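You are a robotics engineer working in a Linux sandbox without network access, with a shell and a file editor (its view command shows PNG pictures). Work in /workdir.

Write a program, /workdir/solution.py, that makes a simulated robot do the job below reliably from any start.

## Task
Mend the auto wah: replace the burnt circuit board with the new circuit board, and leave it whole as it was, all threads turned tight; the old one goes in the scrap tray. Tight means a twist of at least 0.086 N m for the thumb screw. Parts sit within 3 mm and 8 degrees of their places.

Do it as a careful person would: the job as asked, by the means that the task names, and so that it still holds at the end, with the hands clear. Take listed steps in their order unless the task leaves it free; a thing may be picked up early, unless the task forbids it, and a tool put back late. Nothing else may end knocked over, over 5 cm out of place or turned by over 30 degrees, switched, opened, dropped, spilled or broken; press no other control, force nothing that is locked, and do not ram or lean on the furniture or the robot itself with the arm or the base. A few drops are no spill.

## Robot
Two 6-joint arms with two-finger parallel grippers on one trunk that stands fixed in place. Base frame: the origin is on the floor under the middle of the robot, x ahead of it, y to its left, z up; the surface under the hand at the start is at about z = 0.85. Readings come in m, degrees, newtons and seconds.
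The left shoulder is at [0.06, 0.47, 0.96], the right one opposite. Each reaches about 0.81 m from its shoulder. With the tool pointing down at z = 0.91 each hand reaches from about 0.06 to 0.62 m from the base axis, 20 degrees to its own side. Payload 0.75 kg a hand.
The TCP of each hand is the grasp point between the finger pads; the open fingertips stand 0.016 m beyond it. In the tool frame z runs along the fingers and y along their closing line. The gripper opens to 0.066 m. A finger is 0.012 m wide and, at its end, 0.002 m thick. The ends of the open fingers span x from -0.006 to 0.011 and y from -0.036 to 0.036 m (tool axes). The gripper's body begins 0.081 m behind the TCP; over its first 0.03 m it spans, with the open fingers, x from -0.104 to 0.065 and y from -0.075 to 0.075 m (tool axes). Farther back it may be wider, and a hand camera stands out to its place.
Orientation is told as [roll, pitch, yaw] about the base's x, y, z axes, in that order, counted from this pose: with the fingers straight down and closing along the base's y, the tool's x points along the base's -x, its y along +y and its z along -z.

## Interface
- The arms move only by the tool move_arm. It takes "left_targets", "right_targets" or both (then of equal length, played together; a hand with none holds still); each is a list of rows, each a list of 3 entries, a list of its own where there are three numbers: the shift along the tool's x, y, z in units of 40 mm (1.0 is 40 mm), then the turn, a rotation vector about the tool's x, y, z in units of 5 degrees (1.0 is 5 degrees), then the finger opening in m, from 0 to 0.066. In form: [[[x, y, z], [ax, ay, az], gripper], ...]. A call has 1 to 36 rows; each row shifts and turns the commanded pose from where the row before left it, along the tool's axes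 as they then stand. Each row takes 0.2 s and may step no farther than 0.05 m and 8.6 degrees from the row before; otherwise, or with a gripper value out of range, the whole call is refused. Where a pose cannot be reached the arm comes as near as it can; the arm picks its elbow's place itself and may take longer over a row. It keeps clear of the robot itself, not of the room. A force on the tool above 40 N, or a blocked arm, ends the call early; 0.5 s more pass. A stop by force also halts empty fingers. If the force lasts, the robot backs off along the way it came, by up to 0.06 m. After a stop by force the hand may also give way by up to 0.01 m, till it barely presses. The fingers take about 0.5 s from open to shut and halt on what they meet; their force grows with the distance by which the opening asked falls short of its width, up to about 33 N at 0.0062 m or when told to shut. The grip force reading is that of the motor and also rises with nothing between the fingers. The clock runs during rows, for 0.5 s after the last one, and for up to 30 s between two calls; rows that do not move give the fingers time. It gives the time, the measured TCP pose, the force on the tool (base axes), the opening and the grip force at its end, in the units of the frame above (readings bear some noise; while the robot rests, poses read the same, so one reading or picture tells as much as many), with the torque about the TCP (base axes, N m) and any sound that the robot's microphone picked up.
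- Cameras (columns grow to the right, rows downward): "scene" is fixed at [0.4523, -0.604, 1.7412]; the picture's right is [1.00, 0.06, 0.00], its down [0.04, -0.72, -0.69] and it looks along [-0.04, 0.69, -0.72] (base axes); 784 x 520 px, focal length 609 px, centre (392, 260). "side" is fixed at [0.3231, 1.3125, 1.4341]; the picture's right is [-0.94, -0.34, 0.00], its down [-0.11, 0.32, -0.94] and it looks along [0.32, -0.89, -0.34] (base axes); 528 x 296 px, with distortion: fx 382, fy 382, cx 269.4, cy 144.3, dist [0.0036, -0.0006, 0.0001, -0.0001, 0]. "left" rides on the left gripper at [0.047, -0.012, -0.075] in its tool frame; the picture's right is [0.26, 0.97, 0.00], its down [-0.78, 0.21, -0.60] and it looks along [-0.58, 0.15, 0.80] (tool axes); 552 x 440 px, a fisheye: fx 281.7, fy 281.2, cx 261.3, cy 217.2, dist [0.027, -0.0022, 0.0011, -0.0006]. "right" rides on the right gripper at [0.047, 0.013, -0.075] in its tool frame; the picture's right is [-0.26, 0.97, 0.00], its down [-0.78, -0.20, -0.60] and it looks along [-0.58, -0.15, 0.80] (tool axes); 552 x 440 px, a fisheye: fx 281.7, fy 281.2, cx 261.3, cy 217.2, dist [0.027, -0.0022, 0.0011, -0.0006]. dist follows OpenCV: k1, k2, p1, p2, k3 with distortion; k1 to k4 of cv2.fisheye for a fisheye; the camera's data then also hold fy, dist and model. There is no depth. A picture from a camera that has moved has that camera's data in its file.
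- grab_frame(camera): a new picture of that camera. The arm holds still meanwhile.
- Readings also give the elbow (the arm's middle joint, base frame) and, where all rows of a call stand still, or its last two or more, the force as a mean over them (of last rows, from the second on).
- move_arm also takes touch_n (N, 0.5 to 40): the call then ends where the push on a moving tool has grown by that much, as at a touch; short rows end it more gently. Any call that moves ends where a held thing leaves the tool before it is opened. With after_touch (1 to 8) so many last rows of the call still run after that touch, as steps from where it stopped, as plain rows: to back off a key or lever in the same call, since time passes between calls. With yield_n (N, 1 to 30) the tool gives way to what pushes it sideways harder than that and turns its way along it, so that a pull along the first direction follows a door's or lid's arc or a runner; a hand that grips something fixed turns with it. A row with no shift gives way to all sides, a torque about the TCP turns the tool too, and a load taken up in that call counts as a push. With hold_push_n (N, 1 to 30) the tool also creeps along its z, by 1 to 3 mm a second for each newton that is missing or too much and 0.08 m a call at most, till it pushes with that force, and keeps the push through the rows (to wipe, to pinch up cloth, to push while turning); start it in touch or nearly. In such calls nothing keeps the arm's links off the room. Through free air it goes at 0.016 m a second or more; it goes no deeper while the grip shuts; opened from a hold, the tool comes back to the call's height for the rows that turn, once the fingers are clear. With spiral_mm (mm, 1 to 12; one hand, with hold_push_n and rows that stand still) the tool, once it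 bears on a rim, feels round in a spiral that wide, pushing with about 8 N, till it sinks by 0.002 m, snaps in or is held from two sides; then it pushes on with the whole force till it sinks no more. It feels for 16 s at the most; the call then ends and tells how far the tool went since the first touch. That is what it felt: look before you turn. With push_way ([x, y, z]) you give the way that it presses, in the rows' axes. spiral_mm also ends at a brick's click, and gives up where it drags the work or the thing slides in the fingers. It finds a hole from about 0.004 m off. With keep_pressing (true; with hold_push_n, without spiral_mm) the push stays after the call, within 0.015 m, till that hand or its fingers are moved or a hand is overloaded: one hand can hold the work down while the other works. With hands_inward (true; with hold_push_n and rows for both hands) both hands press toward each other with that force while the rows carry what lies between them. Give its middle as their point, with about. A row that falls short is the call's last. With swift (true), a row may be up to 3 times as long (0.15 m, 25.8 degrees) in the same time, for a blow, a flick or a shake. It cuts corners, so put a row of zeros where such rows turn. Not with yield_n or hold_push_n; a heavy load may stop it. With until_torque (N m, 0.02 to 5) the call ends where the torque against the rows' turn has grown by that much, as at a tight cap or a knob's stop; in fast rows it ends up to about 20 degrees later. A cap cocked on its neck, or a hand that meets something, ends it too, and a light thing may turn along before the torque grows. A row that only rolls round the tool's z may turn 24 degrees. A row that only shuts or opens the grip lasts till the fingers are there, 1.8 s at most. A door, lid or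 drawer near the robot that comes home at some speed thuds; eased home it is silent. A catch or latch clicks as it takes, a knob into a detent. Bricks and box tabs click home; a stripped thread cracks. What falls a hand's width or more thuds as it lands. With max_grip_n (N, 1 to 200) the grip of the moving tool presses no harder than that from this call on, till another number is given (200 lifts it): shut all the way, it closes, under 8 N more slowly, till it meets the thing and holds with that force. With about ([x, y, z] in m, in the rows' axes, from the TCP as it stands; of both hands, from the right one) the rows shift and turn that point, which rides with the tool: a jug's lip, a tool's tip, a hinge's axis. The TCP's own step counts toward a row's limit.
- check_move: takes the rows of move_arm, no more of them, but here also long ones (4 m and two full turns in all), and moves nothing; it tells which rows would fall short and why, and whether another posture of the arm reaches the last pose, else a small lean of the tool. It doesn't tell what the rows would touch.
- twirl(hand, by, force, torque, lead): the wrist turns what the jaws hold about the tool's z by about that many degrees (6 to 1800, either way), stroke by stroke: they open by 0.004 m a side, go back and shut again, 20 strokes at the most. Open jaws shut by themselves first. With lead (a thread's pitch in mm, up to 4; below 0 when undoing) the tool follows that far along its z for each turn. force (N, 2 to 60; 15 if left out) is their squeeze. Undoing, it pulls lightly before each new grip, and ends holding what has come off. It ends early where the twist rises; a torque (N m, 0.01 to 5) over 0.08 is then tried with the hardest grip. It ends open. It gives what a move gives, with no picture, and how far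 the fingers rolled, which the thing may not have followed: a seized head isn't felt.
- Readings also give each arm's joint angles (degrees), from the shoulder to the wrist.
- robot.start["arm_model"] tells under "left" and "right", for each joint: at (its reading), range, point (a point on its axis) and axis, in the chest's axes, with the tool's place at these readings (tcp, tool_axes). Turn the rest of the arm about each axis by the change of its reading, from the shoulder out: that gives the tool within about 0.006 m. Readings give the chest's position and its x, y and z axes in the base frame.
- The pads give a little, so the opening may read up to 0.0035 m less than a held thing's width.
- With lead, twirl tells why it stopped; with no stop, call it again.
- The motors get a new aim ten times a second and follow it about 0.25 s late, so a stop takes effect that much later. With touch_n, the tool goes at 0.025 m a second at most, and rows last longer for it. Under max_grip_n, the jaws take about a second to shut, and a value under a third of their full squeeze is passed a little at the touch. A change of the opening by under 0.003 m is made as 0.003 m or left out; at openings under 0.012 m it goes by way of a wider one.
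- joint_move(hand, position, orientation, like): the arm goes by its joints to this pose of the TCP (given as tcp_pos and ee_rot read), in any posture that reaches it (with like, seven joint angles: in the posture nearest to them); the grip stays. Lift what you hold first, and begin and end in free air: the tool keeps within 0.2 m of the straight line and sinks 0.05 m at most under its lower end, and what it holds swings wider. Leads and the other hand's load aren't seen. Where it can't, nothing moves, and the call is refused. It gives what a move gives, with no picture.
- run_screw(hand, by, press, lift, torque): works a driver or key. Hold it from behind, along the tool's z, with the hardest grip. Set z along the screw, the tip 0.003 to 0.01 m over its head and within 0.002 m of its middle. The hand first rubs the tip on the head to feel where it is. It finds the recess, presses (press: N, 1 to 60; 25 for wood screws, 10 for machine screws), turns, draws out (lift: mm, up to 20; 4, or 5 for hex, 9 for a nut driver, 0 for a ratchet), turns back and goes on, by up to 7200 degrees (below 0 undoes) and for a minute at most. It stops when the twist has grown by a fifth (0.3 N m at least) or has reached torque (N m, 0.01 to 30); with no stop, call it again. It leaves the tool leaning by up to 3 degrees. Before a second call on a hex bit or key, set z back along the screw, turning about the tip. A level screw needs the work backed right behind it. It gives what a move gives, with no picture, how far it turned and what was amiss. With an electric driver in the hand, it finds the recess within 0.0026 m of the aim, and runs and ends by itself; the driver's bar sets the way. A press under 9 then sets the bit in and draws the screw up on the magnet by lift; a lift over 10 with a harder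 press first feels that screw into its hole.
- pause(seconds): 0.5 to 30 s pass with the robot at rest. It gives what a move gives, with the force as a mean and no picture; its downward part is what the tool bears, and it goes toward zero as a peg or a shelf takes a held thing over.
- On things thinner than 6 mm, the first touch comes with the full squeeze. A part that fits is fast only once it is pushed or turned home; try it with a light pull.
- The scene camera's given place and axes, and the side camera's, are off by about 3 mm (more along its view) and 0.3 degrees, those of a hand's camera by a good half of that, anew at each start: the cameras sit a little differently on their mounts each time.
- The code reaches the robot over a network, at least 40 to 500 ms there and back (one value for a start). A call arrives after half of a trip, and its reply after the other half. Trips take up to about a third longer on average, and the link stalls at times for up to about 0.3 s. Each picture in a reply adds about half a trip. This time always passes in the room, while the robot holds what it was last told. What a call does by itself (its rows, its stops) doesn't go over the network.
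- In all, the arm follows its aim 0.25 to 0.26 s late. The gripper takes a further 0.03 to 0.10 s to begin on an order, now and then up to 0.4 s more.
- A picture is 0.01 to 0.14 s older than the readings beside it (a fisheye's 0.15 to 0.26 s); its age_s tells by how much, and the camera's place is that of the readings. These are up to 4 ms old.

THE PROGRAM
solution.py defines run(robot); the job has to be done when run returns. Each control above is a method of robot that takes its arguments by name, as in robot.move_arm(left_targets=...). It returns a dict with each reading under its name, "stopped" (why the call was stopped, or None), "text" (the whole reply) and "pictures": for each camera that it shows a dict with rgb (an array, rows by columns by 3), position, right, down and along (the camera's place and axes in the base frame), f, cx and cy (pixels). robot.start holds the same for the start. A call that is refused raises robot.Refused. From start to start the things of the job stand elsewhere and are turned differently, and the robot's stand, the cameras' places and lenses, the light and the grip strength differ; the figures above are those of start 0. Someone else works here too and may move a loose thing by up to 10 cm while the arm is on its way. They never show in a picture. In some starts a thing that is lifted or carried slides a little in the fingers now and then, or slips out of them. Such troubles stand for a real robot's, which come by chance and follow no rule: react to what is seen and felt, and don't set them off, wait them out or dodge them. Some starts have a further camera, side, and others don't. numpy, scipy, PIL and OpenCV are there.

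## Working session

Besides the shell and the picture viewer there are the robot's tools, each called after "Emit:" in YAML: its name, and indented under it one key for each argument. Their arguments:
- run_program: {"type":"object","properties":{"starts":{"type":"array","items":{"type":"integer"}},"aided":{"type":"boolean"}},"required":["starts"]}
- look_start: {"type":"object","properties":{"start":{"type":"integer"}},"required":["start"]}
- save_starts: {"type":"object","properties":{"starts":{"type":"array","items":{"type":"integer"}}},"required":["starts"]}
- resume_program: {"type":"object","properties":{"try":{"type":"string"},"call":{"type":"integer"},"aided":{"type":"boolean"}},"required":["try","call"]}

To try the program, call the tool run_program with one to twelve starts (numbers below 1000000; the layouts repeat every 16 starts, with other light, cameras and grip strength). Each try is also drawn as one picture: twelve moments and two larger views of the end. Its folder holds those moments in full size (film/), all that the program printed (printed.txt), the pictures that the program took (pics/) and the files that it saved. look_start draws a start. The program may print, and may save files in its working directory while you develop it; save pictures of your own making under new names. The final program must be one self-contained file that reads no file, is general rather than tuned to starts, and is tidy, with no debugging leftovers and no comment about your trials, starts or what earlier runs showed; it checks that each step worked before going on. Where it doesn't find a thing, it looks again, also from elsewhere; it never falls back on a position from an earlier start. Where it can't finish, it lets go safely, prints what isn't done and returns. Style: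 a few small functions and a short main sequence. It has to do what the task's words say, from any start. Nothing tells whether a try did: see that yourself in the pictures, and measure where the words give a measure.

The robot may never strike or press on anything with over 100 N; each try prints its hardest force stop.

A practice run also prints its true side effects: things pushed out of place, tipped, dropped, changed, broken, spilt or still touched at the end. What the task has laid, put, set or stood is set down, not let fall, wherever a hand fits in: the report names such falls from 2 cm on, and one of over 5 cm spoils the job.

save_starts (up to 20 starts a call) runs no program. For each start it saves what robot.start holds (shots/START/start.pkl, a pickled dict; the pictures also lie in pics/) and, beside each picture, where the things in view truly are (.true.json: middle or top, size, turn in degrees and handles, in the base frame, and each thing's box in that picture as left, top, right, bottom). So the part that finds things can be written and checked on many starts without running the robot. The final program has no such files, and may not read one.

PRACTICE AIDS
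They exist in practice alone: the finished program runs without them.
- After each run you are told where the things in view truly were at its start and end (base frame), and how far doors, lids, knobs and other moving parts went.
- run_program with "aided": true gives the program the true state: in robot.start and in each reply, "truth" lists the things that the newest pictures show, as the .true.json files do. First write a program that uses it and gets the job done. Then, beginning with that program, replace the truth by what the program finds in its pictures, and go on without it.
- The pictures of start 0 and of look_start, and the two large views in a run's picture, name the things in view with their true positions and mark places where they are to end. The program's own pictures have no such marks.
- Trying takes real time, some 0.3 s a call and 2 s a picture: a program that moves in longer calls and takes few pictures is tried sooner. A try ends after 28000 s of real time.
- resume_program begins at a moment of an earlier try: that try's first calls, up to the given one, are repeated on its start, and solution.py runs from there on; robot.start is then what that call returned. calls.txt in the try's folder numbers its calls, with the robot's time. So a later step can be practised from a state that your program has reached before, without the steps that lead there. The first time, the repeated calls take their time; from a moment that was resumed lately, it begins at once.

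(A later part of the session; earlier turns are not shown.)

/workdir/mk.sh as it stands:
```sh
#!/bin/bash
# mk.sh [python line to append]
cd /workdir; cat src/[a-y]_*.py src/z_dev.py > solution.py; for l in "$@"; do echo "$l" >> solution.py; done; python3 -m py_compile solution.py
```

```bash
cd /workdir && cat src/a_core.py src/c_things.py
```

```text
"""Replace the burnt circuit board of the auto wah."""
import cv2
import numpy as np
from scipy.spatial.transform import Rotation

MM = 0.001
DEG = np.pi / 180
TIP = 0.016                                  # fingertips beyond the TCP
WIDE = 0.066                                 # fingers fully open
POINT_DOWN = np.diag([-1.0, 1.0, -1.0])


class Trouble(Exception):
    """A step could not be done."""


# ---------------------------------------------------------------- poses (4 x 4 matrices)

def pose(place=(0, 0, 0), turn=np.eye(3)):
    matrix = np.eye(4)
    matrix[:3, :3], matrix[:3, 3] = turn, place
    return matrix


def spin(vector):
    return cv2.Rodrigues(np.asarray(vector, float))[0]


def flat(x, y, z, yaw=0.0):
    return pose((x, y, z), spin((0, 0, yaw)))


def yaw_of(frame):
    return np.arctan2(frame[1, 0], frame[0, 0])


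def wrap(angle):
    return (angle + np.pi) % (2 * np.pi) - np.pi


def unit(vectors):
    return vectors / (np.linalg.norm(vectors, axis=-1, keepdims=True) + 1e-12)


def carry(frame, points):
    return np.asarray(points) @ frame[:3, :3].T + frame[:3, 3]


def nudged(frame, step):
    """The frame shifted by step[:3] and turned about its own origin by step[3:], in outer axes."""
    return pose(frame[:3, 3] + step[:3], spin(step[3:]) @ frame[:3, :3])


def step_to(goal, frame):
    """The step that nudges frame onto goal."""
    turn = Rotation.from_matrix(goal[:3, :3] @ frame[:3, :3].T).as_rotvec()
    return np.r_[goal[:3, 3] - frame[:3, 3], turn]


def line(start, end, pace):
    """Poses on the straight way from start to end, a row apart."""
    step = step_to(end, start)
    count = int(max(norm(step[:3]) / pace, norm(step[3:]) / (8 * DEG))) + 1
    return [nudged(start, step * (k + 1) / count) for k in range(count)]


def raised(frame, height):
    return pose(frame[:3, 3] + (0, 0, height), frame[:3, :3])


inv = np.linalg.inv
norm = np.linalg.norm


# ---------------------------------------------------------------- cameras

class Picture:
    """One picture with its lens model."""

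    def __init__(self, data):
        self.rgb = cv2.GaussianBlur(data["rgb"].astype(np.float32), (0, 0), 0.7)
        self.focal = np.array([data["f"], data.get("fy", data["f"])])
        self.centre = np.array([data["cx"], data["cy"]])
        self.fisheye = data["dist"] if data.get("model") == "fisheye" else None
        u, _, v = np.linalg.svd(np.array([data["right"], data["down"], data["along"]]).T)
        self.frame = pose(data["position"], u @ v)
        self.hidden = np.zeros(self.rgb.shape[:2], bool)

    def pixels(self, points):
        """Pixels of points given in the camera's axes."""
        if self.fisheye is None:
            return self.centre + self.focal * points[..., :2] / np.maximum(points[..., 2:], 1e-3)
        radius = np.hypot(points[..., 0], points[..., 1]) + 1e-12
        angle = np.arctan2(radius, points[..., 2])
        bent = angle * np.polyval([*self.fisheye[::-1], 1], np.minimum(angle, 1.4) ** 2)
        return self.centre + self.focal * points[..., :2] * (bent / radius)[..., None]

    def shows(self, uv):
        height, width = self.hidden.shape
        inside = ((uv > 3) & (uv < (width - 4, height - 4))).all(-1)
        if self.fisheye is not None:
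            inside &= norm(uv - self.centre, axis=-1) < 1.04 * self.focal[0]
        at = np.clip(np.rint(uv), 0, (width - 1, height - 1)).astype(int)
        return inside & ~self.hidden[at[..., 1], at[..., 0]]

    def sample(self, uv):
        """Colours at a 2-D array of pixels."""
        uv = uv.astype(np.float32)
        return cv2.remap(self.rgb, uv[..., 0], uv[..., 1], cv2.INTER_LINEAR, borderMode=cv2.BORDER_REPLICATE)


# How much a colour looks like each kind of surface.
LIKENESS = {
    "dark": lambda c: -c.max(-1),
    "hole": lambda c: -c.mean(-1),
    "finger": lambda c: -np.minimum(c.max(-1), 150),
    "green": lambda c: 1.5 * (c[..., 1] - c[..., 0]),
    "yellow": lambda c: c[..., 0] - c[..., 2],
    "grey": lambda c: c[..., 2] - c[..., 0],
    "blue": lambda c: 2 * (c[..., 2] - c[..., 1]),
    "navy": lambda c: 2 * (c[..., 2] - c[..., 1]) - 0.3 * c[..., 0],
    "red": lambda c: c[..., 0] - c[..., 1],
}


def contrast(kind, inner, outer):
    """How clear an edge is. The kind "any" takes every change of colour, unless the inner side is the yellower."""
    if kind == "any":
        return norm(inner - outer, axis=-1) - np.maximum(contrast("yellow", inner, outer), 0)
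    return LIKENESS[kind](inner) - LIKENESS[kind](outer)


def find_edges(picture, kind, uv, normals, reach):
    """Offsets along the outward normals of the best edges, and their contrast."""
    along = np.arange(-reach - 1.5, reach + 1.6, 0.5)
    colours = picture.sample(uv[:, None] + along[:, None] * normals[:, None])
    along = along[2:-2]
    rise = contrast(kind, colours[:, :-4], colours[:, 4:])
    best = 1 + np.argmax((rise * np.exp(-0.35 * (along / reach) ** 2))[:, 1:-1], axis=1)
    before, peak, after = (rise[np.arange(len(uv)), best + k] for k in (-1, 0, 1))
    between = 0.5 * (before - after) / np.minimum(before - 2 * peak + after, -1e-6)
    return along[best] + 0.5 * np.clip(between, -1, 1), peak


def robust_fit(misses, x, scale, rounds=4):
    """Gauss-Newton on pixel misses with a Cauchy loss; x is in units of its own prior spread."""
    for _ in range(rounds):
        miss = misses(x)
        slope = np.array([(misses(x + 1e-3 * e) - miss) / 1e-3 for e in np.eye(len(x))]).T
        weight = 1 / (1 + (miss / scale) ** 2) / max(scale, 1.0) ** 2
        x = x - np.linalg.solve(slope.T @ (slope * weight[:, None]) + np.eye(len(x)), slope.T @ (weight * miss) + x)
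    return x


# ---------------------------------------------------------------- shapes

def box(x0, x1, y0, y1, z0, z1):
    return np.array([(x, y, z) for x in (x0, x1) for y in (y0, y1) for z in {z0, z1}]) * MM


def drum(x, y, z0, z1, radius, sides=28):
    angles = np.arange(sides) * 2 * np.pi / sides
    return np.array([(x + radius * np.cos(a), y + radius * np.sin(a), z) for a in angles for z in {z0, z1}]) * MM


def outline(body, eye, spacing=3 * MM, trim=2 * MM):
    """Points on the outline of a convex body seen from eye, and the outline's direction there."""
    rays = body - eye
    axis = unit(rays.mean(0))
    across = unit(np.cross(axis, (0.3, 0.9, 0.1)))
    seen = np.c_[rays @ across, rays @ np.cross(axis, across)] / np.maximum(rays @ axis, 1e-3)[:, None]
    ring = body[cv2.convexHull((seen * 1000).astype(np.float32), returnPoints=False).ravel()]
    points, ways = [], []
    for a, b in zip(ring, np.roll(ring, -1, 0)):
        length = norm(b - a)
        count = int((length - 2 * trim) / spacing) + 1
        parts = np.linspace(trim / length, 1 - trim / length, count) if count > 1 else [0.5]
        points += [a + (b - a) * part for part in parts]
        ways += [(b - a) / length] * len(parts)
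    return np.array(points), np.array(ways)


def behind(points, eye, solid):
    """Which points the bounding box of a solid hides from eye."""
    rays = points - eye + 1e-12
    ends = np.array([(solid.min(0) + 0.3 * MM - eye) / rays, (solid.max(0) - 0.3 * MM - eye) / rays])
    enter, leave = ends.min(0).max(1), ends.max(0).min(1)
    return (enter < leave) & (enter < 0.995) & (leave > 0)


def finger_rim(gap, side):
    """The corners of a finger's outline, in the tool frame."""
    corners = np.array([(15.8, 17.1, -20), (8.4, 1.7, 16), (8.4, 0.1, 16), (-1.2, 0.1, 16), (-17.8, 4.8, -30)]) * MM
    return (corners + (0, gap / 2, 0)) * (1, side, 1)


def finger_mask(picture, mount, gap):
    mask = np.zeros(picture.hidden.shape, np.uint8)
    roots = np.array([(22, 30, -50), (22, 6, -50), (-28, 7, -58), (-28, 30, -58)]) * MM
    for side in (-1, 1):
        blade, hub = ((part + (0, gap / 2, 0)) * (1, side, 1) for part in (roots, box(0, 25.5, 3, 32, -70, -36)))
        for body in (np.vstack([finger_rim(gap, side), blade]), hub):
            points = np.linspace(body[:, None], body[None], 7).reshape(-1, 3)
            uv = picture.pixels(carry(inv(mount), points))
            cv2.fillConvexPoly(mask, cv2.convexHull(np.rint(uv).astype(np.int32)), 1)
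    return cv2.dilate(mask, np.ones((9, 9), np.uint8)) > 0


def image_normals(picture, to_camera, points, ways):
    uv = picture.pixels(carry(to_camera, points))
    along = unit(picture.pixels(carry(to_camera, points + 0.1 * MM * ways)) - uv)
    return uv, np.c_[along[:, 1], -along[:, 0]]


def best_shift(picture, groups, span):
    """The shift in pixels that lays outline points, given as (kind, uv, normals), on the clearest edges."""
    steps = np.arange(-span, span + 1, 2.0)
    shifts = np.stack(np.meshgrid(steps, steps), -1).reshape(-1, 2)
    score = -2e-4 * norm(shifts, axis=1) ** 2
    for kind, uv, normals in groups:
        at = uv + shifts[:, None]
        rise = contrast(kind, picture.sample(at - 2.5 * normals), picture.sample(at + 2.5 * normals))
        score += (np.clip(rise / 60, -0.5, 1) * picture.shows(at)).sum(1) * (0.3 if kind == "any" else 1)
    return shifts[np.argmax(score)]


def calibrate_mount(picture, mount, gap):
    """The camera's true place on the hand, from the outline of the open fingers; and how well it fits."""
    points, ways = [], []
    for side in (-1, 1):
        rim = finger_rim(gap, side)
        for k, first, last, count in ((0, 0.25, 0.95, 12), (2, 0.15, 0.85, 8), (3, 0.04, 0.8, 14)):
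            points += list(rim[k] + np.linspace(first, last, count)[:, None] * (rim[k + 1] - rim[k]))
            ways += [-side * unit(rim[k + 1] - rim[k])] * count
    points, ways = np.array(points), np.array(ways)
    doubt = np.array([3 * MM] * 3 + [0.2 * DEG] * 3)
    x = np.zeros(6)
    uv, normals = image_normals(picture, inv(mount), points, ways)
    near_tip = points[:, 2] > 4 * MM
    shift = best_shift(picture, [("finger", uv[near_tip], normals[near_tip])], 24)
    for reach in (8, 5, 3, 2):
        uv, normals = image_normals(picture, inv(nudged(mount, x * doubt)), points, ways)
        offsets, strength = find_edges(picture, "finger", uv + shift, normals, reach)
        found, shift = uv + shift + offsets[:, None] * normals, 0

        def misses(x):
            at = picture.pixels(carry(inv(nudged(mount, x * doubt)), points))
            return ((at - found) * normals).sum(1) * (strength > 15)
        x = robust_fit(misses, x, max(0.6, reach / 4))
    return nudged(mount, x * doubt), np.mean((abs(misses(x)) < 1) & (strength > 15))


# ---------------------------------------------------------------- the things, in mm and in their own axes
# Seen from above, each has its long side along y; the case's and plate's origin is the middle of the rim.

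TABLE = 0.85
RIM = TABLE + 58 * MM
MAT = np.array([(-120, -305), (160, 330)]) * MM             # corners of the work mat, from the cradle
BOARD_SEAT = flat(0, 0, -24 * MM)                           # in the case
BATTERY_SEAT = flat(0, -16 * MM, 1.6 * MM)                  # on a board
SCREW_SEATS = [flat(0, y * MM, 3 * MM) for y in (51, -51)]  # on the plate
THREAD = 4 * MM                                             # a screw that is undone rests this much higher
PITCH = 0.7 * MM
RACK_PLACE = flat(-75 * MM, 0, -41.5 * MM)                  # from the case
RACK_SEATS = [flat(0, y * MM, -1 * MM) for y in (22, -22)]
TRAY_FLOOR = 4 * MM


class Grip:
    """The ways to hold a thing: poses of the tool in its axes, each with a cost."""

    def __init__(self, width, opening, tips, yaws):
        self.width, self.opening = width * MM, opening * MM
        tools, costs = [], []
        for tip, tip_cost in tips.items():
            for yaw, yaw_cost in yaws.items():
                for lean in np.array([0, 4, -4, 8, -8, 12, -12, 16, -17, 20, 25]) * DEG:
                    place = flat(*np.array(tip) * MM + (0, 0, 4 * MM * abs(np.sin(lean))), yaw * DEG)
                    tools.append(place @ pose(turn=spin((0, -lean, 0)) @ POINT_DOWN) @ pose((-2 * MM, 0, -TIP)))
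                    costs.append(tip_cost + yaw_cost + (lean / (13 * DEG)) ** 2)
        self.tools, self.costs = np.array(tools), np.array(costs)


def make_case():
    walls = [box(*sorted((44 * k, 47 * k)), -59.5, 59.5, -50, 0) for k in (1, -1)]
    walls += [box(-47, 47, *sorted((56.6 * k, 59.5 * k)), -50, 0) for k in (1, -1)]
    parts = [("hole", box(-44, 44, -56.6, 56.6, 0, 0))] + [("grey", drum(0, y, 0, 0, 5, sides=16)) for y in (51, -51)]
    return Thing("case", parts, walls, (180, 170))


def make_plate():
    handle, sheet = box(-31.7, 31.7, -17.8, 17.8, 3, 11), box(-48, 48, -60.5, 60.5, -1, 3)
    grip = Grip(35.3, 50, {(0, 0, 5): 0, (-8, 0, 5): 0.1}, {0: 0, 180: 0.5})
    parts = [("dark", handle), ("any", box(-47, 47, -59.5, 59.5, 3, 3))]
    parts += [("hole", drum(0, y, 3, 3, 2.65, sides=12)) for y in (51, -51)]
    return Thing("back plate", parts, [handle, sheet], (94, 119), 3 * MM, grip)


def make_screw():
    head = drum(0, 0, 1.3, 9.2, 7.8)
    screw = Thing("thumb screw", [("dark", head)], [head], (16, 16), 0, Grip(14.5, 26, {(0, 0, 3.5): 0}, {0: 0}))
    screw.enough, screw.turns_show = 0.3, False
    return screw


def make_rack():
    return Thing("screw rack", [("hole", drum(0, y, 0, 0, 2.4, sides=14)) for y in (22, -22)], [], ())


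def make_lid():
    """The closed pedal as it looks from afar."""
    lid = make_plate()
    lid.name = "pedal"
    lid.parts[2:] = [("dark", carry(seat, make_screw().solids[0])) for seat in SCREW_SEATS]
    return lid


def make_board(name, knob_kind):
    sheet, knob = box(-33, 33, -45, 45, 0, 1.6), drum(0, 25.2, 1.6, 18, 9.15)
    bars = [box(*sorted((a * x, a * 27.3)), *sorted((b * y - 16, b * 16.3 - 16)), 1.6, 8.1)
            for a in (1, -1) for b in (1, -1) for x, y in ((17, 13.9), (24.9, 5.9))]
    parts = [("green", box(-33, 33, -45, 45, 1.6, 1.6)), (knob_kind, drum(0, 25.2, 18, 18, 9.15))]
    grip = Grip(18.4, 32, {(0, 25.2, 5.5): 0}, {90: 0, 75: 0.1, 105: 0.1, 60: 0.5, 120: 0.5})
    board = Thing(name, parts + [("dark", bar) for bar in bars], [sheet, knob, *bars], (66, 90), 0, grip)
    board.enough, board.reversible = 0.5, False
    return board


def make_battery():
    top, body = box(-24.4, 20.1, -12.9, 12.9, 17, 17), box(-23.6, 20.1, -12.9, 12.9, 1, 17)
    grip = Grip(25.4, 35, {(0, 0, 5): 0}, {0: 0, 180: 0.5})
    battery = Thing("battery", [("blue", top)], [body], (56, 56), 0, grip)
    battery.flanks = [("navy", body)]
    return battery


def make_tray():
    return Thing("scrap tray", [("red", box(-57.5, 57.5, -75, 75, 0, 28))], [], (115, 150))
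```

```bash
cd /workdir && cat src/b_track.py; cat dev/sum.sh; ls runs | tail -30
```

```text
# ---------------------------------------------------------------- finding and tracking things by their outlines

def spread(xy, z, tilt, yaw):
    """How unsure a pose is, from mm and degrees."""
    return np.array([xy * MM, xy * MM, z * MM, tilt * DEG, tilt * DEG, yaw * DEG])


FIXED = spread(0, 0, 0, 0)
OVERHEAD = np.array([0, 0, 9.0])            # an eye far over a thing
SEEN = 0.6                                  # share of its outline by which a thing is recognised


class Thing:
    """A rigid thing: convex parts as (kind of surface, corners), the solids that hide others, and its pose."""

    def __init__(self, name, parts, solids, size, base=0.0, grip=None):
        self.name, self.parts, self.solids, self.grip = name, parts, solids, grip
        self.size = np.array(size) * MM     # of the room that it takes up
        self.base = base                    # height of its frame over what it lies on
        self.on, self.frame = None, None    # the thing or hand that carries it, if any, and its pose there
        self.passed = None                  # that pose as it was when the thing came there
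        self.match = 0.0                    # share of its outline that the last picture confirmed
        self.enough = SEEN                  # and the share that counts as seen
        self.home = None                    # a seat where it is kept meanwhile, if not on the mat
        self.flanks = []                    # further parts, which show only while it sits in no other thing
        self.twin = None                    # another thing that looks much like it
        self.turns_show = True              # its outline tells how it is turned
        self.reversible = True              # it looks the same when turned half round

    def world(self, assumed=()):
        """Its pose in the base frame; assumed may hold other poses for it and for its carriers."""
        frame = assumed[self] if self in assumed else self.frame
        return frame if self.on is None else self.on.world(assumed) @ frame

    @property
    def seen(self):
        return self.match > self.enough

    def root(self):
        return self.on.root() if isinstance(self.on, Thing) else self

    def pass_to(self, carrier):
        self.on, self.frame = carrier, self.world() if carrier is None else inv(carrier.world()) @ self.world()
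        self.passed = self.frame


def likely_poses(picture, camera, thing, near, span, count=4, grain=2 * MM, rim=50):
    """Level poses at near's height and within span of it where a top view shows the thing's outline best."""
    steps = np.arange(-int(span / grain) - rim, int(span / grain) + rim + 1) * grain
    grid = np.stack(np.meshgrid(steps, steps, [0.0], indexing="ij"), -1)[:, :, 0] + near[:3, 3]
    inner = len(steps) - 2 * rim
    yaws = np.arange(48) * np.pi / 24
    scores = np.zeros((len(yaws), inner, inner), np.float32)
    for kind, body in thing.parts:
        if np.ptp(body[:, :2], axis=0).min() < 12 * MM:
            continue
        uv = picture.pixels(carry(inv(camera), grid + (0, 0, body[:, 2].max())))
        view, seen = picture.sample(uv), picture.shows(uv).astype(np.uint8)
        seen = cv2.erode(seen, np.ones((5, 5), np.uint8))
        rises = []
        for angle in yaws[::2]:
            dx, dy = 1.5 * np.cos(angle), 1.5 * np.sin(angle)
            sides = [cv2.warpAffine(view, np.array([[1, 0, k * dy], [0, 1, k * dx]]), seen.shape) for k in (1, -1)]
            rises.append((np.clip(contrast(kind, *sides) / 40, -0.5, 1) * seen * (0.4 if kind == "any" else 1)))
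        points, ways = outline(body, OVERHEAD, spacing=6 * MM)
        outward = np.arctan2(ways[:, 1], ways[:, 0]) + np.pi / 2
        for score, yaw in zip(scores, yaws):
            cells = np.rint(carry(flat(0, 0, 0, yaw), points)[:, :2] / grain).astype(int) + rim
            for (i, j), way in zip(cells, np.rint((outward + yaw) / yaws[2]).astype(int)):
                score += rises[way % len(rises)][i:i + inner, j:j + inner]
    for _ in range(count):
        k, i, j = np.unravel_index(np.argmax(scores), scores.shape)
        yield flat(*grid[i + rim, j + rim], yaws[k])
        scores[np.arange(k - 4, k + 5) % len(yaws), max(i - 8, 0):i + 9, max(j - 8, 0):j + 9] = 0


def visible_outline(picture, camera, thing, frames):
    """Per part: kind, outline points in the thing's axes, their pixels and outward normals."""
    to_camera = inv(camera) @ frames[thing]
    eye = inv(to_camera)[:3, 3]
    for kind, body in thing.parts + ([] if isinstance(thing.on, Thing) else thing.flanks):
        if carry(to_camera, body)[:, 2].min() < 0.01:
            continue
        points, ways = outline(body, eye)
        uv, normals = image_normals(picture, to_camera, points, ways)
        seen = picture.shows(uv)
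        for other, frame in frames.items():
            into = inv(frame) @ frames[thing]
            for solid in other.solids:
                if solid is not body:
                    seen &= ~behind(carry(into, points), carry(into, eye), solid)
        if seen.any():
            yield kind, points[seen], uv[seen], normals[seen]


def track(picture, holder, mount, spreads, others=(), search=0, least=10):
    """Fit the poses of the camera's holder and of things to a picture; spreads tell how unsure each is.

    Each thing is first sought, with what it carries, within search pixels. Returns the poses and sets each
    thing's match, for which at least so many points of its outline have to be in view."""
    things = [thing for thing in spreads if thing is not holder]
    scale = np.concatenate([*spreads.values(), [0.4]])
    for k, thing in enumerate(spreads):
        scale[6 * k + 3:6 * k + 6] *= thing is holder or thing.turns_show
    free = scale > 0

    def state(x):
        steps = np.zeros(len(scale))
        steps[free] = x * scale[free]
        assumed = {t: t.frame @ nudged(np.eye(4), steps[6 * k:6 * k + 6]) for k, t in enumerate(spreads)}
        return assumed, holder.world(assumed) @ mount, steps[-1]

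    def misses(x):
        assumed, camera, bloom = state(x)
        to_camera = {thing: inv(camera) @ thing.world(assumed) for thing in things}
        parts = []
        for thing, points, found, normals, kind, clear in edges:
            miss = ((picture.pixels(carry(to_camera[thing], points)) - found) * normals).sum(1)
            parts.append((miss - bloom * (kind in ("dark", "red"))) * clear)
        return np.concatenate([*parts, [0.0]])

    x = np.zeros(free.sum())
    for reach in (7, 5, 3, 2, 2):
        assumed, camera, _ = state(x)
        frames = {thing: thing.world(assumed) for thing in (*things, *others)}
        groups = [(thing, *group) for thing in things for group in visible_outline(picture, camera, thing, frames)]
        shifts = {root: best_shift(picture, [(k, uv, n) for t, k, _, uv, n in groups if t.root() is root], search)
                  for root in {thing.root() for thing in things}}
        search, edges = 0, []
        for thing, kind, points, uv, normals in groups:
            uv = uv + shifts[thing.root()]
            offsets, strength = find_edges(picture, kind, uv, normals, min(reach, 4 if kind == "any" else 7))
            clear = strength > (12 if kind == "any" else 16)
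            edges.append((thing, points, uv + offsets[:, None] * normals, normals, kind, clear))
        x = robust_fit(misses, x, max(0.6, reach / 4), rounds=3)
    close = np.split(abs(misses(x)) < 1, np.cumsum([len(edge[1]) for edge in edges]))
    for thing in things:
        own = [(c, *edge[4:]) for c, edge in zip(close, edges) if edge[0] is thing]
        sought = sum(clear.sum() + (~clear).sum() * (0.5 if kind == "any" else 1) for _, kind, clear in own)
        thing.match = sum((c & clear).sum() for c, _, clear in own) / max(sought, least)
    debug_fit(picture, edges, close)  # DEV
    return state(x)[0]


def search_for(picture, camera, thing, near, span, others, heights=(0,)):
    """Look for a thing round near, lying flat or askew at some heights; sets its pose if it is recognised."""
    holder = Thing("camera", [], [], ())
    holder.frame = pose(camera[:3, 3])
    before, thing.on, fits = (thing.on, thing.frame), None, [(0, near)]
    least = 0.6 * sum(len(outline(body, OVERHEAD)[0]) for _, body in thing.parts + thing.flanks)
    sway = FIXED if picture.fisheye is None else spread(0, 4, 1, 0)
    for height in heights:
        spreads = {holder: sway, thing: spread(4, 8, 12, 5) if height else spread(4, 0, 0, 5)}
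        for thing.frame in likely_poses(picture, camera, thing, raised(near, height), span):
            frame = track(picture, holder, pose(turn=camera[:3, :3]), spreads, others, least=least)[thing]
            if thing.twin not in others or norm(step_to(frame, thing.twin.world())[:3]) > 30 * MM:
                fits.append((thing.match, frame))
    debug_print("   search", thing.name, [(round(float(m), 2), f[:3, 3].round(3).tolist(), round(yaw_of(f) / DEG)) for m, f in fits[1:]])  # DEV
    good = 0.85 * max(match for match, _ in fits)
    thing.match, frame = next(fit for fit in fits if fit[0] >= good)
    if thing.reversible and frame[:2, 0] @ near[:2, 0] < 0:
        frame = frame @ flat(0, 0, 0, np.pi)
    thing.on, thing.frame = (None, frame) if thing.match > SEEN else before
    return thing.match > SEEN
#!/bin/bash
# sum.sh NNN : short account of a batch
for d in /workdir/runs/$1_*; do echo "--- $(basename $d)"
awk '/STEP/{s=$3" "$4" "$5" "$6" "$7; gsub(/the /,"",s); sub(/ #.*/,"",s)} /TROUBLE|CAUGHT/{x=$0; sub(/^ */,"",x); gsub(/  */," ",x); sub(/; the commanded pose is now the measured one/,"",x); print "   " s ": " substr(x,1,150)}' $d/log.txt | head -${2:-12}
grep -E "STEP (undo|tighten)|turned" $d/log.txt | awk '/STEP/{printf " | "; next} {if ($4=="by") printf "%s ", ($5>=329?".":$5); else printf "%s ", $3}'; echo
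done
041_start120
041_start121
042_start118
043_start122
043_start123
043_start124
043_start125
043_start126
043_start127
043_start128
043_start129
043_start130
043_start131
043_start132
043_start133
044_start127
045_start127
046_start127
046_start31
046_start47
046_start77
046_start93
046_start95
047_start127
048_start127
048_start31
048_start47
048_start77
048_start93
048_start95
```

```bash
cd /workdir && ./mk.sh && md5sum solution.py
```

```text
cfb99ed092651afa7459190ffce151a8  solution.py
```

Emit:
run_program:
  starts: [125,127,95,106,132,130,122,109,111,93]
  aided: true

```text
start 125: the program ran to its end; ended at 1294 s after 1003 calls; force stops 0; side effects: none; picture: runs/049_start125/film.png
truly, at the start (base frame, m): new circuit board middle [0.334, -0.168, 0.859], turned 92.0 degrees; back plate middle [0.41, -0.03, 0.912], turned -90.0 degrees; thumb screw middle [0.41, 0.021, 0.91], turned -90.0 degrees; thumb screw middle [0.41, -0.081, 0.91], turned -90.0 degrees; wah scrap top [0.497, -0.212, 0.854], turned -78.0 degrees; wah pedal case middle [0.41, -0.03, 0.883], turned -90.0 degrees; scrap tray middle [0.497, -0.212, 0.864], turned -78.0 degrees; nine-volt battery middle [0.635, -0.165, 0.874], turned -117.0 degrees; nine-volt battery middle [0.65, -0.07, 0.874], turned -98.0 degrees; test button middle [0.664, 0.062, 0.887], slid to -0.0 (shut 0.0, open 0.004); guitar pick middle [0.596, 0.277, 0.851], turned 21.0 degrees
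truly, at the end (base frame, m): new circuit board middle [0.41, -0.03, 0.893], turned -90.0 degrees; back plate middle [0.41, -0.03, 0.912], turned -90.0 degrees; thumb screw middle [0.409, 0.021, 0.91], turned 26.0 degrees; thumb screw middle [0.41, -0.081, 0.91], turned 19.0 degrees; burnt circuit board middle [0.496, -0.212, 0.863], turned -78.0 degrees; wah scrap top [0.498, -0.212, 0.854], turned -78.0 degrees; scrap tray middle [0.498, -0.212, 0.864], turned -78.0 degrees; guitar pick middle [0.612, 0.33, 0.851], turned -16.0 degrees; guitar pick middle [0.596, 0.277, 0.851], turned 21.0 degrees; jack socket middle [0.676, 0.38, 0.883], turned -90.0 degrees; old tone pot middle [0.674, 0.32, 0.875], turned -90.0 degrees; soldering jig middle [0.68, 0.35, 0.865], turned -90.0 degrees; tip tinner tin lid middle [0.64, 0.23, 0.865], turned -90.0 degrees; tip tinner tin middle [0.64, 0.23, 0.857], turned -90.0 degrees
truly, parts that move: test button slides from 0 (shut) to 4 (open) mm: -0 at the start, -0 to -0 on the way, -0 at the end
The auto wah is mended.

start 127: the program ran to its end; ended at 1324 s after 1015 calls; force stops 0; side effects: none; picture: runs/049_start127/film.png
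truly, at the start (base frame, m): new circuit board middle [0.342, -0.089, 0.859], turned -95.0 degrees; back plate middle [0.41, 0.07, 0.912], turned -90.0 degrees; thumb screw middle [0.41, 0.121, 0.91], turned -90.0 degrees; thumb screw middle [0.41, 0.019, 0.91], turned -90.0 degrees; wah scrap top [0.465, -0.144, 0.854], turned -86.0 degrees; wah pedal case middle [0.41, 0.07, 0.883], turned -90.0 degrees; scrap tray middle [0.465, -0.144, 0.864], turned -86.0 degrees; test button middle [0.664, 0.162, 0.887], slid to -0.0 (shut 0.0, open 0.004); guitar pick middle [0.596, 0.377, 0.851], turned 21.0 degrees; tip tinner tin lid middle [0.64, 0.33, 0.865], turned -90.0 degrees; nine-volt battery middle [0.65, 0.03, 0.874], turned -98.0 degrees; nine-volt battery middle [0.635, -0.065, 0.874], turned -117.0 degrees; tip tinner tin middle [0.64, 0.33, 0.857], turned -90.0 degrees; battery tester middle [0.68, 0.14, 0.865], turned -90.0 degrees
truly, at the end (base frame, m): new circuit board middle [0.409, 0.071, 0.893], turned -90.0 degrees; back plate middle [0.409, 0.071, 0.912], turned -90.0 degrees; thumb screw middle [0.409, 0.122, 0.91], turned 34.0 degrees; thumb screw middle [0.409, 0.02, 0.91], turned 6.0 degrees; burnt circuit board middle [0.461, -0.142, 0.863], turned -87.0 degrees; wah scrap top [0.465, -0.144, 0.854], turned -86.0 degrees; guitar pick middle [0.596, 0.377, 0.851], turned 21.0 degrees; guitar pick middle [0.612, 0.43, 0.851], turned -16.0 degrees; scrap tray middle [0.465, -0.144, 0.864], turned -86.0 degrees; wah pedal case middle [0.409, 0.071, 0.883], turned -90.0 degrees; tip tinner tin lid middle [0.64, 0.33, 0.865], turned -90.0 degrees; tip tinner tin middle [0.64, 0.33, 0.857], turned -90.0 degrees; old tone pot middle [0.674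, 0.42, 0.875], turned -90.0 degrees; jack socket middle [0.676, 0.48, 0.883], turned -90.0 degrees; soldering jig middle [0.68, 0.45, 0.865], turned -90.0 degrees
truly, parts that move: test button slides from 0 (shut) to 4 (open) mm: -0 at the start, -0 to -0 on the way, -0 at the end
Setback: the right hand was stopped: stopped in row 3 (right hand): the held thing left the tool; the commanded pose is now the measured one.
The auto wah is mended.

start 95: the program ran to its end; ended at 1194 s after 1007 calls; force stops 0; side effects: none; picture: runs/049_start95/film.png
truly, at the start (base frame, m): new circuit board middle [0.342, -0.089, 0.859], turned -95.0 degrees; back plate middle [0.41, 0.07, 0.912], turned -90.0 degrees; thumb screw middle [0.41, 0.121, 0.91], turned -90.0 degrees; thumb screw middle [0.41, 0.019, 0.91], turned -90.0 degrees; wah scrap top [0.465, -0.144, 0.854], turned -86.0 degrees; wah pedal case middle [0.41, 0.07, 0.883], turned -90.0 degrees; scrap tray middle [0.465, -0.144, 0.864], turned -86.0 degrees; nine-volt battery middle [0.635, -0.065, 0.874], turned -117.0 degrees; test button middle [0.664, 0.162, 0.887], slid to -0.0 (shut 0.0, open 0.004)
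truly, at the end (base frame, m): new circuit board middle [0.41, 0.07, 0.893], turned -89.0 degrees; back plate middle [0.41, 0.07, 0.912], turned -90.0 degrees; thumb screw middle [0.41, 0.121, 0.91], turned 24.0 degrees; thumb screw middle [0.41, 0.019, 0.91], turned -11.0 degrees; burnt circuit board middle [0.465, -0.142, 0.863], turned -85.0 degrees; wah scrap top [0.465, -0.144, 0.854], turned -86.0 degrees; guitar pick middle [0.596, 0.377, 0.851], turned 21.0 degrees; guitar pick middle [0.612, 0.43, 0.851], turned -16.0 degrees; scrap tray middle [0.465, -0.144, 0.864], turned -86.0 degrees; tip tinner tin lid middle [0.64, 0.33, 0.865], turned -90.0 degrees; wah pedal case middle [0.41, 0.07, 0.883], turned -90.0 degrees; tip tinner tin middle [0.64, 0.33, 0.857], turned -90.0 degrees; old tone pot middle [0.674, 0.42, 0.875], turned -90.0 degrees; jack socket middle [0.677, 0.48, 0.883], turned -90.0 degrees; soldering jig middle [0.68, 0.45, 0.865], turned -90.0 degrees
truly, parts that move: test button slides from 0 (shut) to 4 (open) mm: -0 at the start, -0 to -0 on the way, -0 at the end
The auto wah is mended.

start 106: the program ran to its end; ended at 1189 s after 949 calls; force stops 0; side effects: none; picture: runs/049_start106/film.png
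truly, at the start (base frame, m): new circuit board middle [0.33, -0.184, 0.859], turned -18.0 degrees; back plate middle [0.41, 0.02, 0.912], turned -90.0 degrees; thumb screw middle [0.41, 0.071, 0.91], turned -90.0 degrees; thumb screw middle [0.41, -0.031, 0.91], turned -90.0 degrees; wah scrap top [0.51, -0.139, 0.854], turned 98.0 degrees; wah pedal case middle [0.41, 0.02, 0.883], turned -90.0 degrees; scrap tray middle [0.51, -0.139, 0.864], turned 98.0 degrees; nine-volt battery middle [0.635, -0.115, 0.874], turned -117.0 degrees; test button middle [0.664, 0.112, 0.887], slid to -0.0 (shut 0.0, open 0.004)
truly, at the end (base frame, m): new circuit board middle [0.41, 0.02, 0.893], turned -90.0 degrees; back plate middle [0.409, 0.019, 0.912], turned -90.0 degrees; thumb screw middle [0.409, 0.071, 0.91], turned 13.0 degrees; thumb screw middle [0.41, -0.031, 0.91], turned 15.0 degrees; burnt circuit board middle [0.508, -0.138, 0.863], turned -81.0 degrees; wah scrap top [0.51, -0.138, 0.854], turned 98.0 degrees; guitar pick middle [0.596, 0.327, 0.851], turned 21.0 degrees; guitar pick middle [0.612, 0.38, 0.851], turned -16.0 degrees; scrap tray middle [0.51, -0.138, 0.864], turned 98.0 degrees; tip tinner tin lid middle [0.64, 0.28, 0.865], turned -90.0 degrees; tip tinner tin middle [0.64, 0.28, 0.857], turned -90.0 degrees; old tone pot middle [0.674, 0.37, 0.875], turned -90.0 degrees; jack socket middle [0.676, 0.43, 0.883], turned -90.0 degrees; soldering jig middle [0.68, 0.4, 0.865], turned -90.0 degrees
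truly, parts that move: test button slides from 0 (shut) to 4 (open) mm: -0 at the start, -0 to -0 on the way, -0 at the end
The auto wah is mended.

start 132: the program ran to its end; ended at 1550 s after 1103 calls; force stops 0; side effects: none; picture: runs/049_start132/film.png
truly, at the start (base frame, m): new circuit board middle [0.355, -0.049, 0.859], turned -111.0 degrees; back plate middle [0.41, 0.12, 0.912], turned -90.0 degrees; thumb screw middle [0.41, 0.171, 0.91], turned -90.0 degrees; thumb screw middle [0.41, 0.069, 0.91], turned -90.0 degrees; wah scrap top [0.5, -0.072, 0.854], turned -81.0 degrees; wah pedal case middle [0.41, 0.12, 0.883], turned -90.0 degrees; scrap tray middle [0.5, -0.072, 0.864], turned -81.0 degrees; nine-volt battery middle [0.635, -0.015, 0.874], turned -117.0 degrees; nine-volt battery middle [0.65, 0.08, 0.874], turned -98.0 degrees
truly, at the end (base frame, m): back plate middle [0.41, 0.12, 0.912], turned -90.0 degrees; thumb screw middle [0.409, 0.171, 0.91], turned 32.0 degrees; thumb screw middle [0.41, 0.069, 0.91], turned 6.0 degrees; burnt circuit board middle [0.5, -0.073, 0.863], turned 9.0 degrees; wah scrap top [0.5, -0.071, 0.854], turned -81.0 degrees; wah pedal case middle [0.41, 0.12, 0.883], turned -90.0 degrees; guitar pick middle [0.596, 0.427, 0.851], turned 21.0 degrees; guitar pick middle [0.612, 0.48, 0.851], turned -16.0 degrees; tip tinner tin lid middle [0.64, 0.38, 0.865], turned -90.0 degrees; tip tinner tin middle [0.64, 0.38, 0.857], turned -90.0 degrees; old tone pot middle [0.674, 0.47, 0.875], turned -90.0 degrees
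truly, parts that move: test button slides from 0 (shut) to 4 (open) mm: -0 at the start, -0 to -0 on the way, -0 at the end
The auto wah is mended.

start 130: the program ran to its end; ended at 1568 s after 1201 calls; force stops 0; side effects: none; picture: runs/049_start130/film.png
truly, at the start (base frame, m): new circuit board middle [0.304, -0.069, 0.859], turned 29.0 degrees; back plate middle [0.36, 0.12, 0.912], turned -90.0 degrees; thumb screw middle [0.36, 0.171, 0.91], turned -90.0 degrees; thumb screw middle [0.36, 0.069, 0.91], turned -90.0 degrees; wah scrap top [0.453, -0.093, 0.854], turned -86.0 degrees; wah pedal case middle [0.36, 0.12, 0.883], turned -90.0 degrees; scrap tray middle [0.453, -0.093, 0.864], turned -86.0 degrees; test button middle [0.614, 0.212, 0.887], slid to -0.0 (shut 0.0, open 0.004); tip tinner tin lid middle [0.59, 0.38, 0.865], turned -90.0 degrees; guitar pick middle [0.546, 0.427, 0.851], turned 21.0 degrees; tip tinner tin middle [0.59, 0.38, 0.857], turned -90.0 degrees; battery tester middle [0.63, 0.19, 0.865], turned -90.0 degrees; nine-volt battery middle [0.6, 0.08, 0.874], turned -98.0 degrees; nine-volt battery middle [0.585, -0.015, 0.874], turned -117.0 degrees; guitar pick middle [0.562, 0.48, 0.851], turned -16.0 degrees; desoldering wick middle [0.669, 0.348, 0.854], turned -75.0 degrees
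truly, at the end (base frame, m): new circuit board middle [0.359, 0.121, 0.893], turned -90.0 degrees; back plate middle [0.36, 0.121, 0.912], turned -90.0 degrees; thumb screw middle [0.359, 0.171, 0.91], turned 26.0 degrees; thumb screw middle [0.359, 0.069, 0.91], turned 19.0 degrees; burnt circuit board middle [0.454, -0.094, 0.863], turned 4.0 degrees; wah scrap top [0.453, -0.093, 0.854], turned -86.0 degrees; guitar pick middle [0.546, 0.427, 0.851], turned 21.0 degrees; guitar pick middle [0.562, 0.48, 0.851], turned -16.0 degrees; wah pedal case middle [0.359, 0.12, 0.883], turned -90.0 degrees; tip tinner tin lid middle [0.59, 0.38, 0.865], turned -90.0 degrees; tip tinner tin middle [0.59, 0.38, 0.857], turned -90.0 degrees; old tone pot middle [0.624, 0.47, 0.875], turned -90.0 degrees; soldering jig middle [0.63, 0.5, 0.865], turned -90.0 degrees; jack socket middle [0.627, 0.53, 0.883], turned -90.0 degrees; scrap tray middle [0.453, -0.093, 0.864], turned -86.0 degrees; test button middle [0.614, 0.212, 0.887], slid to -0.0 (shut 0.0, open 0.004)
truly, parts that move: test button slides from 0 (shut) to 4 (open) mm: -0 at the start, -0 to -0 on the way, -0 at the end
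Setback: the fingers don't get down to the new board.
The auto wah is mended.

start 122: the program ran to its end; ended at 1450 s after 990 calls; force stops 0; side effects: none; picture: runs/049_start122/film.png
truly, at the start (base frame, m): new circuit board middle [0.33, -0.184, 0.859], turned -18.0 degrees; back plate middle [0.41, 0.02, 0.912], turned -90.0 degrees; thumb screw middle [0.41, 0.071, 0.91], turned -90.0 degrees; thumb screw middle [0.41, -0.031, 0.91], turned -90.0 degrees; wah scrap top [0.51, -0.139, 0.854], turned 98.0 degrees; wah pedal case middle [0.41, 0.02, 0.883], turned -90.0 degrees; scrap tray middle [0.51, -0.139, 0.864], turned 98.0 degrees; nine-volt battery middle [0.635, -0.115, 0.874], turned -117.0 degrees; nine-volt battery middle [0.65, -0.02, 0.874], turned -98.0 degrees; test button middle [0.664, 0.112, 0.887], slid to -0.0 (shut 0.0, open 0.004); spare pickup middle [0.669, -0.218, 0.859], turned -70.0 degrees
truly, at the end (base frame, m): new circuit board middle [0.409, 0.02, 0.893], turned -90.0 degrees; back plate middle [0.41, 0.02, 0.912], turned -90.0 degrees; thumb screw middle [0.409, 0.071, 0.91], turned 3.0 degrees; thumb screw middle [0.41, -0.031, 0.91], turned 20.0 degrees; burnt circuit board middle [0.511, -0.137, 0.863], turned -81.0 degrees; wah scrap top [0.51, -0.138, 0.854], turned 98.0 degrees; guitar pick middle [0.596, 0.327, 0.851], turned 21.0 degrees; guitar pick middle [0.612, 0.38, 0.851], turned -16.0 degrees; scrap tray middle [0.51, -0.138, 0.864], turned 98.0 degrees; tip tinner tin lid middle [0.64, 0.28, 0.865], turned -90.0 degrees; tip tinner tin middle [0.64, 0.28, 0.857], turned -90.0 degrees; old tone pot middle [0.674, 0.37, 0.875], turned -90.0 degrees; jack socket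 middle [0.676, 0.43, 0.883], turned -90.0 degrees; soldering jig middle [0.68, 0.4, 0.865], turned -90.0 degrees
truly, parts that move: test button slides from 0 (shut) to 4 (open) mm: -0 at the start, -0 to -0 on the way, -0 at the end
The auto wah is mended.

start 109: the program ran to its end; ended at 1558 s after 1050 calls; force stops 0; side effects: none; picture: runs/049_start109/film.png
truly, at the start (base frame, m): new circuit board middle [0.334, -0.168, 0.859], turned 92.0 degrees; back plate middle [0.41, -0.03, 0.912], turned -90.0 degrees; thumb screw middle [0.41, 0.021, 0.91], turned -90.0 degrees; thumb screw middle [0.41, -0.081, 0.91], turned -90.0 degrees; wah scrap top [0.497, -0.212, 0.854], turned -78.0 degrees; wah pedal case middle [0.41, -0.03, 0.883], turned -90.0 degrees; scrap tray middle [0.497, -0.212, 0.864], turned -78.0 degrees; nine-volt battery middle [0.635, -0.165, 0.874], turned -117.0 degrees; spare pickup middle [0.669, -0.268, 0.859], turned -70.0 degrees; nine-volt battery middle [0.65, -0.07, 0.874], turned -98.0 degrees; nine-volt battery middle [0.695, -0.105, 0.874], turned -56.0 degrees; test button middle [0.664, 0.062, 0.887], slid to -0.0 (shut 0.0, open 0.004); guitar pick middle [0.596, 0.277, 0.851], turned 21.0 degrees
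truly, at the end (base frame, m): new circuit board middle [0.409, -0.031, 0.893], turned -89.0 degrees; back plate middle [0.409, -0.031, 0.912], turned -90.0 degrees; thumb screw middle [0.409, 0.02, 0.91], turned 28.0 degrees; thumb screw middle [0.41, -0.081, 0.91], turned 19.0 degrees; burnt circuit board middle [0.496, -0.212, 0.863], turned -76.0 degrees; wah scrap top [0.498, -0.212, 0.854], turned -78.0 degrees; scrap tray middle [0.498, -0.212, 0.864], turned -78.0 degrees; guitar pick middle [0.612, 0.33, 0.851], turned -16.0 degrees; guitar pick middle [0.596, 0.277, 0.851], turned 21.0 degrees; jack socket middle [0.676, 0.38, 0.883], turned -90.0 degrees; old tone pot middle [0.674, 0.32, 0.875], turned -90.0 degrees; soldering jig middle [0.68, 0.35, 0.865], turned -90.0 degrees; tip tinner tin lid middle [0.64, 0.23, 0.865], turned -90.0 degrees; tip tinner tin middle [0.64, 0.23, 0.857], turned -90.0 degrees
truly, parts that move: test button slides from 0 (shut) to 4 (open) mm: -0 at the start, -0 to -0 on the way, -0 at the end
Setback: the right hand was stopped: stopped in row 8 (right hand): the held thing left the tool; the commanded pose is now the measured one.
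The auto wah is mended.

start 111: the program ran to its end; ended at 1443 s after 1096 calls; force stops 0; side effects: none; picture: runs/049_start111/film.png
truly, at the start (base frame, m): new circuit board middle [0.342, -0.089, 0.859], turned -95.0 degrees; back plate middle [0.41, 0.07, 0.912], turned -90.0 degrees; thumb screw middle [0.41, 0.121, 0.91], turned -90.0 degrees; thumb screw middle [0.41, 0.019, 0.91], turned -90.0 degrees; wah scrap top [0.465, -0.144, 0.854], turned -86.0 degrees; wah pedal case middle [0.41, 0.07, 0.883], turned -90.0 degrees; scrap tray middle [0.465, -0.144, 0.864], turned -86.0 degrees; test button middle [0.664, 0.162, 0.887], slid to -0.0 (shut 0.0, open 0.004); guitar pick middle [0.596, 0.377, 0.851], turned 21.0 degrees; tip tinner tin lid middle [0.64, 0.33, 0.865], turned -90.0 degrees; nine-volt battery middle [0.635, -0.065, 0.874], turned -117.0 degrees; tip tinner tin middle [0.64, 0.33, 0.857], turned -90.0 degrees; nine-volt battery middle [0.65, 0.03, 0.874], turned -98.0 degrees; battery tester middle [0.68, 0.14, 0.865], turned -90.0 degrees
truly, at the end (base frame, m): new circuit board middle [0.409, 0.07, 0.893], turned -90.0 degrees; back plate middle [0.41, 0.07, 0.912], turned -90.0 degrees; thumb screw middle [0.409, 0.121, 0.91], turned 25.0 degrees; thumb screw middle [0.41, 0.019, 0.91], turned -2.0 degrees; burnt circuit board middle [0.463, -0.142, 0.863], turned -84.0 degrees; wah scrap top [0.465, -0.144, 0.854], turned -86.0 degrees; guitar pick middle [0.596, 0.377, 0.851], turned 21.0 degrees; scrap tray middle [0.465, -0.144, 0.864], turned -86.0 degrees; guitar pick middle [0.612, 0.43, 0.851], turned -16.0 degrees; wah pedal case middle [0.41, 0.07, 0.883], turned -90.0 degrees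; tip tinner tin lid middle [0.64, 0.33, 0.865], turned -90.0 degrees; tip tinner tin middle [0.64, 0.33, 0.857], turned -90.0 degrees; old tone pot middle [0.674, 0.42, 0.875], turned -90.0 degrees; jack socket middle [0.676, 0.48, 0.883], turned -90.0 degrees; soldering jig middle [0.68, 0.45, 0.865], turned -90.0 degrees
truly, parts that move: test button slides from 0 (shut) to 4 (open) mm: -0 at the start, -0 to -0 on the way, -0 at the end
Setback: the left hand was stopped: stopped in row 8 (left hand): the held thing left the tool; the commanded pose is now the measured one.
Setback: the left hand was stopped: stopped in row 7 (left hand): the held thing left the tool; the commanded pose is now the measured one.
The auto wah is mended.

start 93: the program ran to its end; ended at 1401 s after 1054 calls; force stops 0; side effects: none; picture: runs/049_start93/film.png
truly, at the start (base frame, m): new circuit board middle [0.334, -0.168, 0.859], turned 92.0 degrees; back plate middle [0.41, -0.03, 0.912], turned -90.0 degrees; thumb screw middle [0.41, 0.021, 0.91], turned -90.0 degrees; thumb screw middle [0.41, -0.081, 0.91], turned -90.0 degrees; wah scrap top [0.497, -0.212, 0.854], turned -78.0 degrees; wah pedal case middle [0.41, -0.03, 0.883], turned -90.0 degrees; scrap tray middle [0.497, -0.212, 0.864], turned -78.0 degrees; nine-volt battery middle [0.635, -0.165, 0.874], turned -117.0 degrees; test button middle [0.664, 0.062, 0.887], slid to -0.0 (shut 0.0, open 0.004); nine-volt battery middle [0.65, -0.07, 0.874], turned -98.0 degrees
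truly, at the end (base frame, m): new circuit board middle [0.41, -0.03, 0.893], turned -90.0 degrees; back plate middle [0.41, -0.03, 0.912], turned -90.0 degrees; thumb screw middle [0.41, 0.021, 0.91], turned 11.0 degrees; thumb screw middle [0.41, -0.081, 0.91], turned 6.0 degrees; burnt circuit board middle [0.498, -0.211, 0.863], turned -78.0 degrees; wah scrap top [0.497, -0.212, 0.854], turned -78.0 degrees; scrap tray middle [0.497, -0.212, 0.864], turned -78.0 degrees; guitar pick middle [0.612, 0.33, 0.851], turned -16.0 degrees; guitar pick middle [0.596, 0.277, 0.851], turned 21.0 degrees; jack socket middle [0.676, 0.38, 0.883], turned -90.0 degrees; old tone pot middle [0.674, 0.32, 0.875], turned -90.0 degrees; soldering jig middle [0.68, 0.35, 0.865], turned -90.0 degrees; tip tinner tin lid middle [0.64, 0.23, 0.865], turned -90.0 degrees; tip tinner tin middle [0.64, 0.23, 0.857], turned -90.0 degrees
truly, parts that move: test button slides from 0 (shut) to 4 (open) mm: -0 at the start, -0 to -0 on the way, -0 at the end
The auto wah is mended.
```

```bash
cd /workdir && bash dev/sum.sh 049
```

```text
--- 049_start106
 | -0.3 0.4 1.1 1.7 2.4 3.1 3.8  | -0.7 -0.0 0.6 1.3 1.9 2.6 3.2  | . . . . . . 215 24 4  | . . 276 . . . 284 5 4 
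--- 049_start109
   fit new board: CAUGHT new board [0. 0.] [ 0.5 0.4 7.7 1. -0.5 -0.2]
   fit new board: CAUGHT new board [0. 0.] [ 0.9 0.8 9.1 0. 0.3 -0.3]
   put back plate on: !!! TROUBLE the right hand was stopped: stopped in row 8 (right hand): the held thing left the tool #665 t=932
 | -0.3 0.5 1.3 1.9 2.6 3.3 3.8  | -0.9 -0.2 0.4 1.0 1.9 2.3 3.0  | . . . . . . 223 7 6  | . . . . . . 213 9 6 
--- 049_start111
   fit new board: !!! TROUBLE the left hand was stopped: stopped in row 8 (left hand): the held thing left the tool #470 t=613
   put battery back: CAUGHT battery [0. 0.] [ 0.8 -0.5 7.7 -0.5 -1. -0.1]
   put back plate on: !!! TROUBLE the left hand was stopped: stopped in row 7 (left hand): the held thing left the tool #700 t=880
 | -0.3 0.4 1.1 1.7 2.4 3.1 3.8  | -0.4 0.3 0.8 1.3 1.8 2.6 3.1  | . . . . . . 219 2 13  | . . . . . 191 131 256 8 12 
--- 049_start122
   fit new board: CAUGHT new board [0. 0.] [ 0. 0.3 6.8 1.1 -0.4 -0.1]
 | -0.2 0.5 1.2 1.9 2.5 3.0 3.8  | -0.8 -0.2 0.3 1.1 1.8 2.7 3.2  | . . . . . . 232 8 10  | . . . . . . 216 5 4 
--- 049_start125
   put back plate on: CAUGHT back plate [0. 0.] [-0.1 0.2 2.4 1.4 -0.1 -0.2]
 | -0.4 0.3 1.1 1.6 2.3 3.1 3.7  | -0.7 -0.2 0.7 1.5 2.0 2.7 3.4  | . . . . . 89 . 126 8 11  | . . . . . . 215 6 7 
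--- 049_start127
   take out burnt board: !!! TROUBLE the right hand was stopped: stopped in row 3 (right hand): the held thing left the tool #407 t=528
 | -0.5 0.1 0.9 1.7 2.4 3.1 3.6  | -0.5 0.1 0.7 1.3 2.2 2.4 3.0  | . . . . . . 222 3 4  | . . . . . 30 . 210 7 5 
--- 049_start130
   fit new board: !!! TROUBLE the fingers don't get down to the new board #464 t=591
 | -0.3 0.5 1.1 1.9 2.6 3.4 3.9  | -0.4 0.1 0.6 1.5 2.1 2.7 3.4  | . . . . . . 218 16 5  | . . . . . 80 . 139 4 6 
--- 049_start132
   put burnt board in: CAUGHT burnt board [0. 0.] [ 0.7 0.3 12.9 0.8 -0.4 0.2]
 | -0.4 0.5 1.2 1.7 2.4 3.2 3.9  | -1.0 -0.6 0.9 0.8 2.3 3.1 3.8  | . . . . . . 208 14 17  | . . . . . . 229 14 6 
--- 049_start93
   fit new board: CAUGHT new board [0. 0.] [ 2.4 1.1 8.6 1.7 -1.9 0.2]
   put back plate on: CAUGHT back plate [0. 0.] [ 0.5 0.1 3.5 1.5 -0.6 -0.4]
 | -0.2 0.7 1.2 1.9 2.5 3.1 3.9  | -0.6 0.1 0.7 1.2 2.1 2.9 3.5  | . . . . . . 230 6 7  | . . . . . . 230 6 20 
--- 049_start95
   put battery back: CAUGHT battery [0. 0.] [ 1.9 -1.5 4.4 -1. -1.7 -0.6]
 | -0.6 0.3 1.1 1.7 2.5 3.1 3.7  | -0.6 -0.1 -0.2 1.1 1.5 2.1 2.3 3.2  | . . . . . . 218 5 16  | . . . . 174 . . 53 3 4 
```

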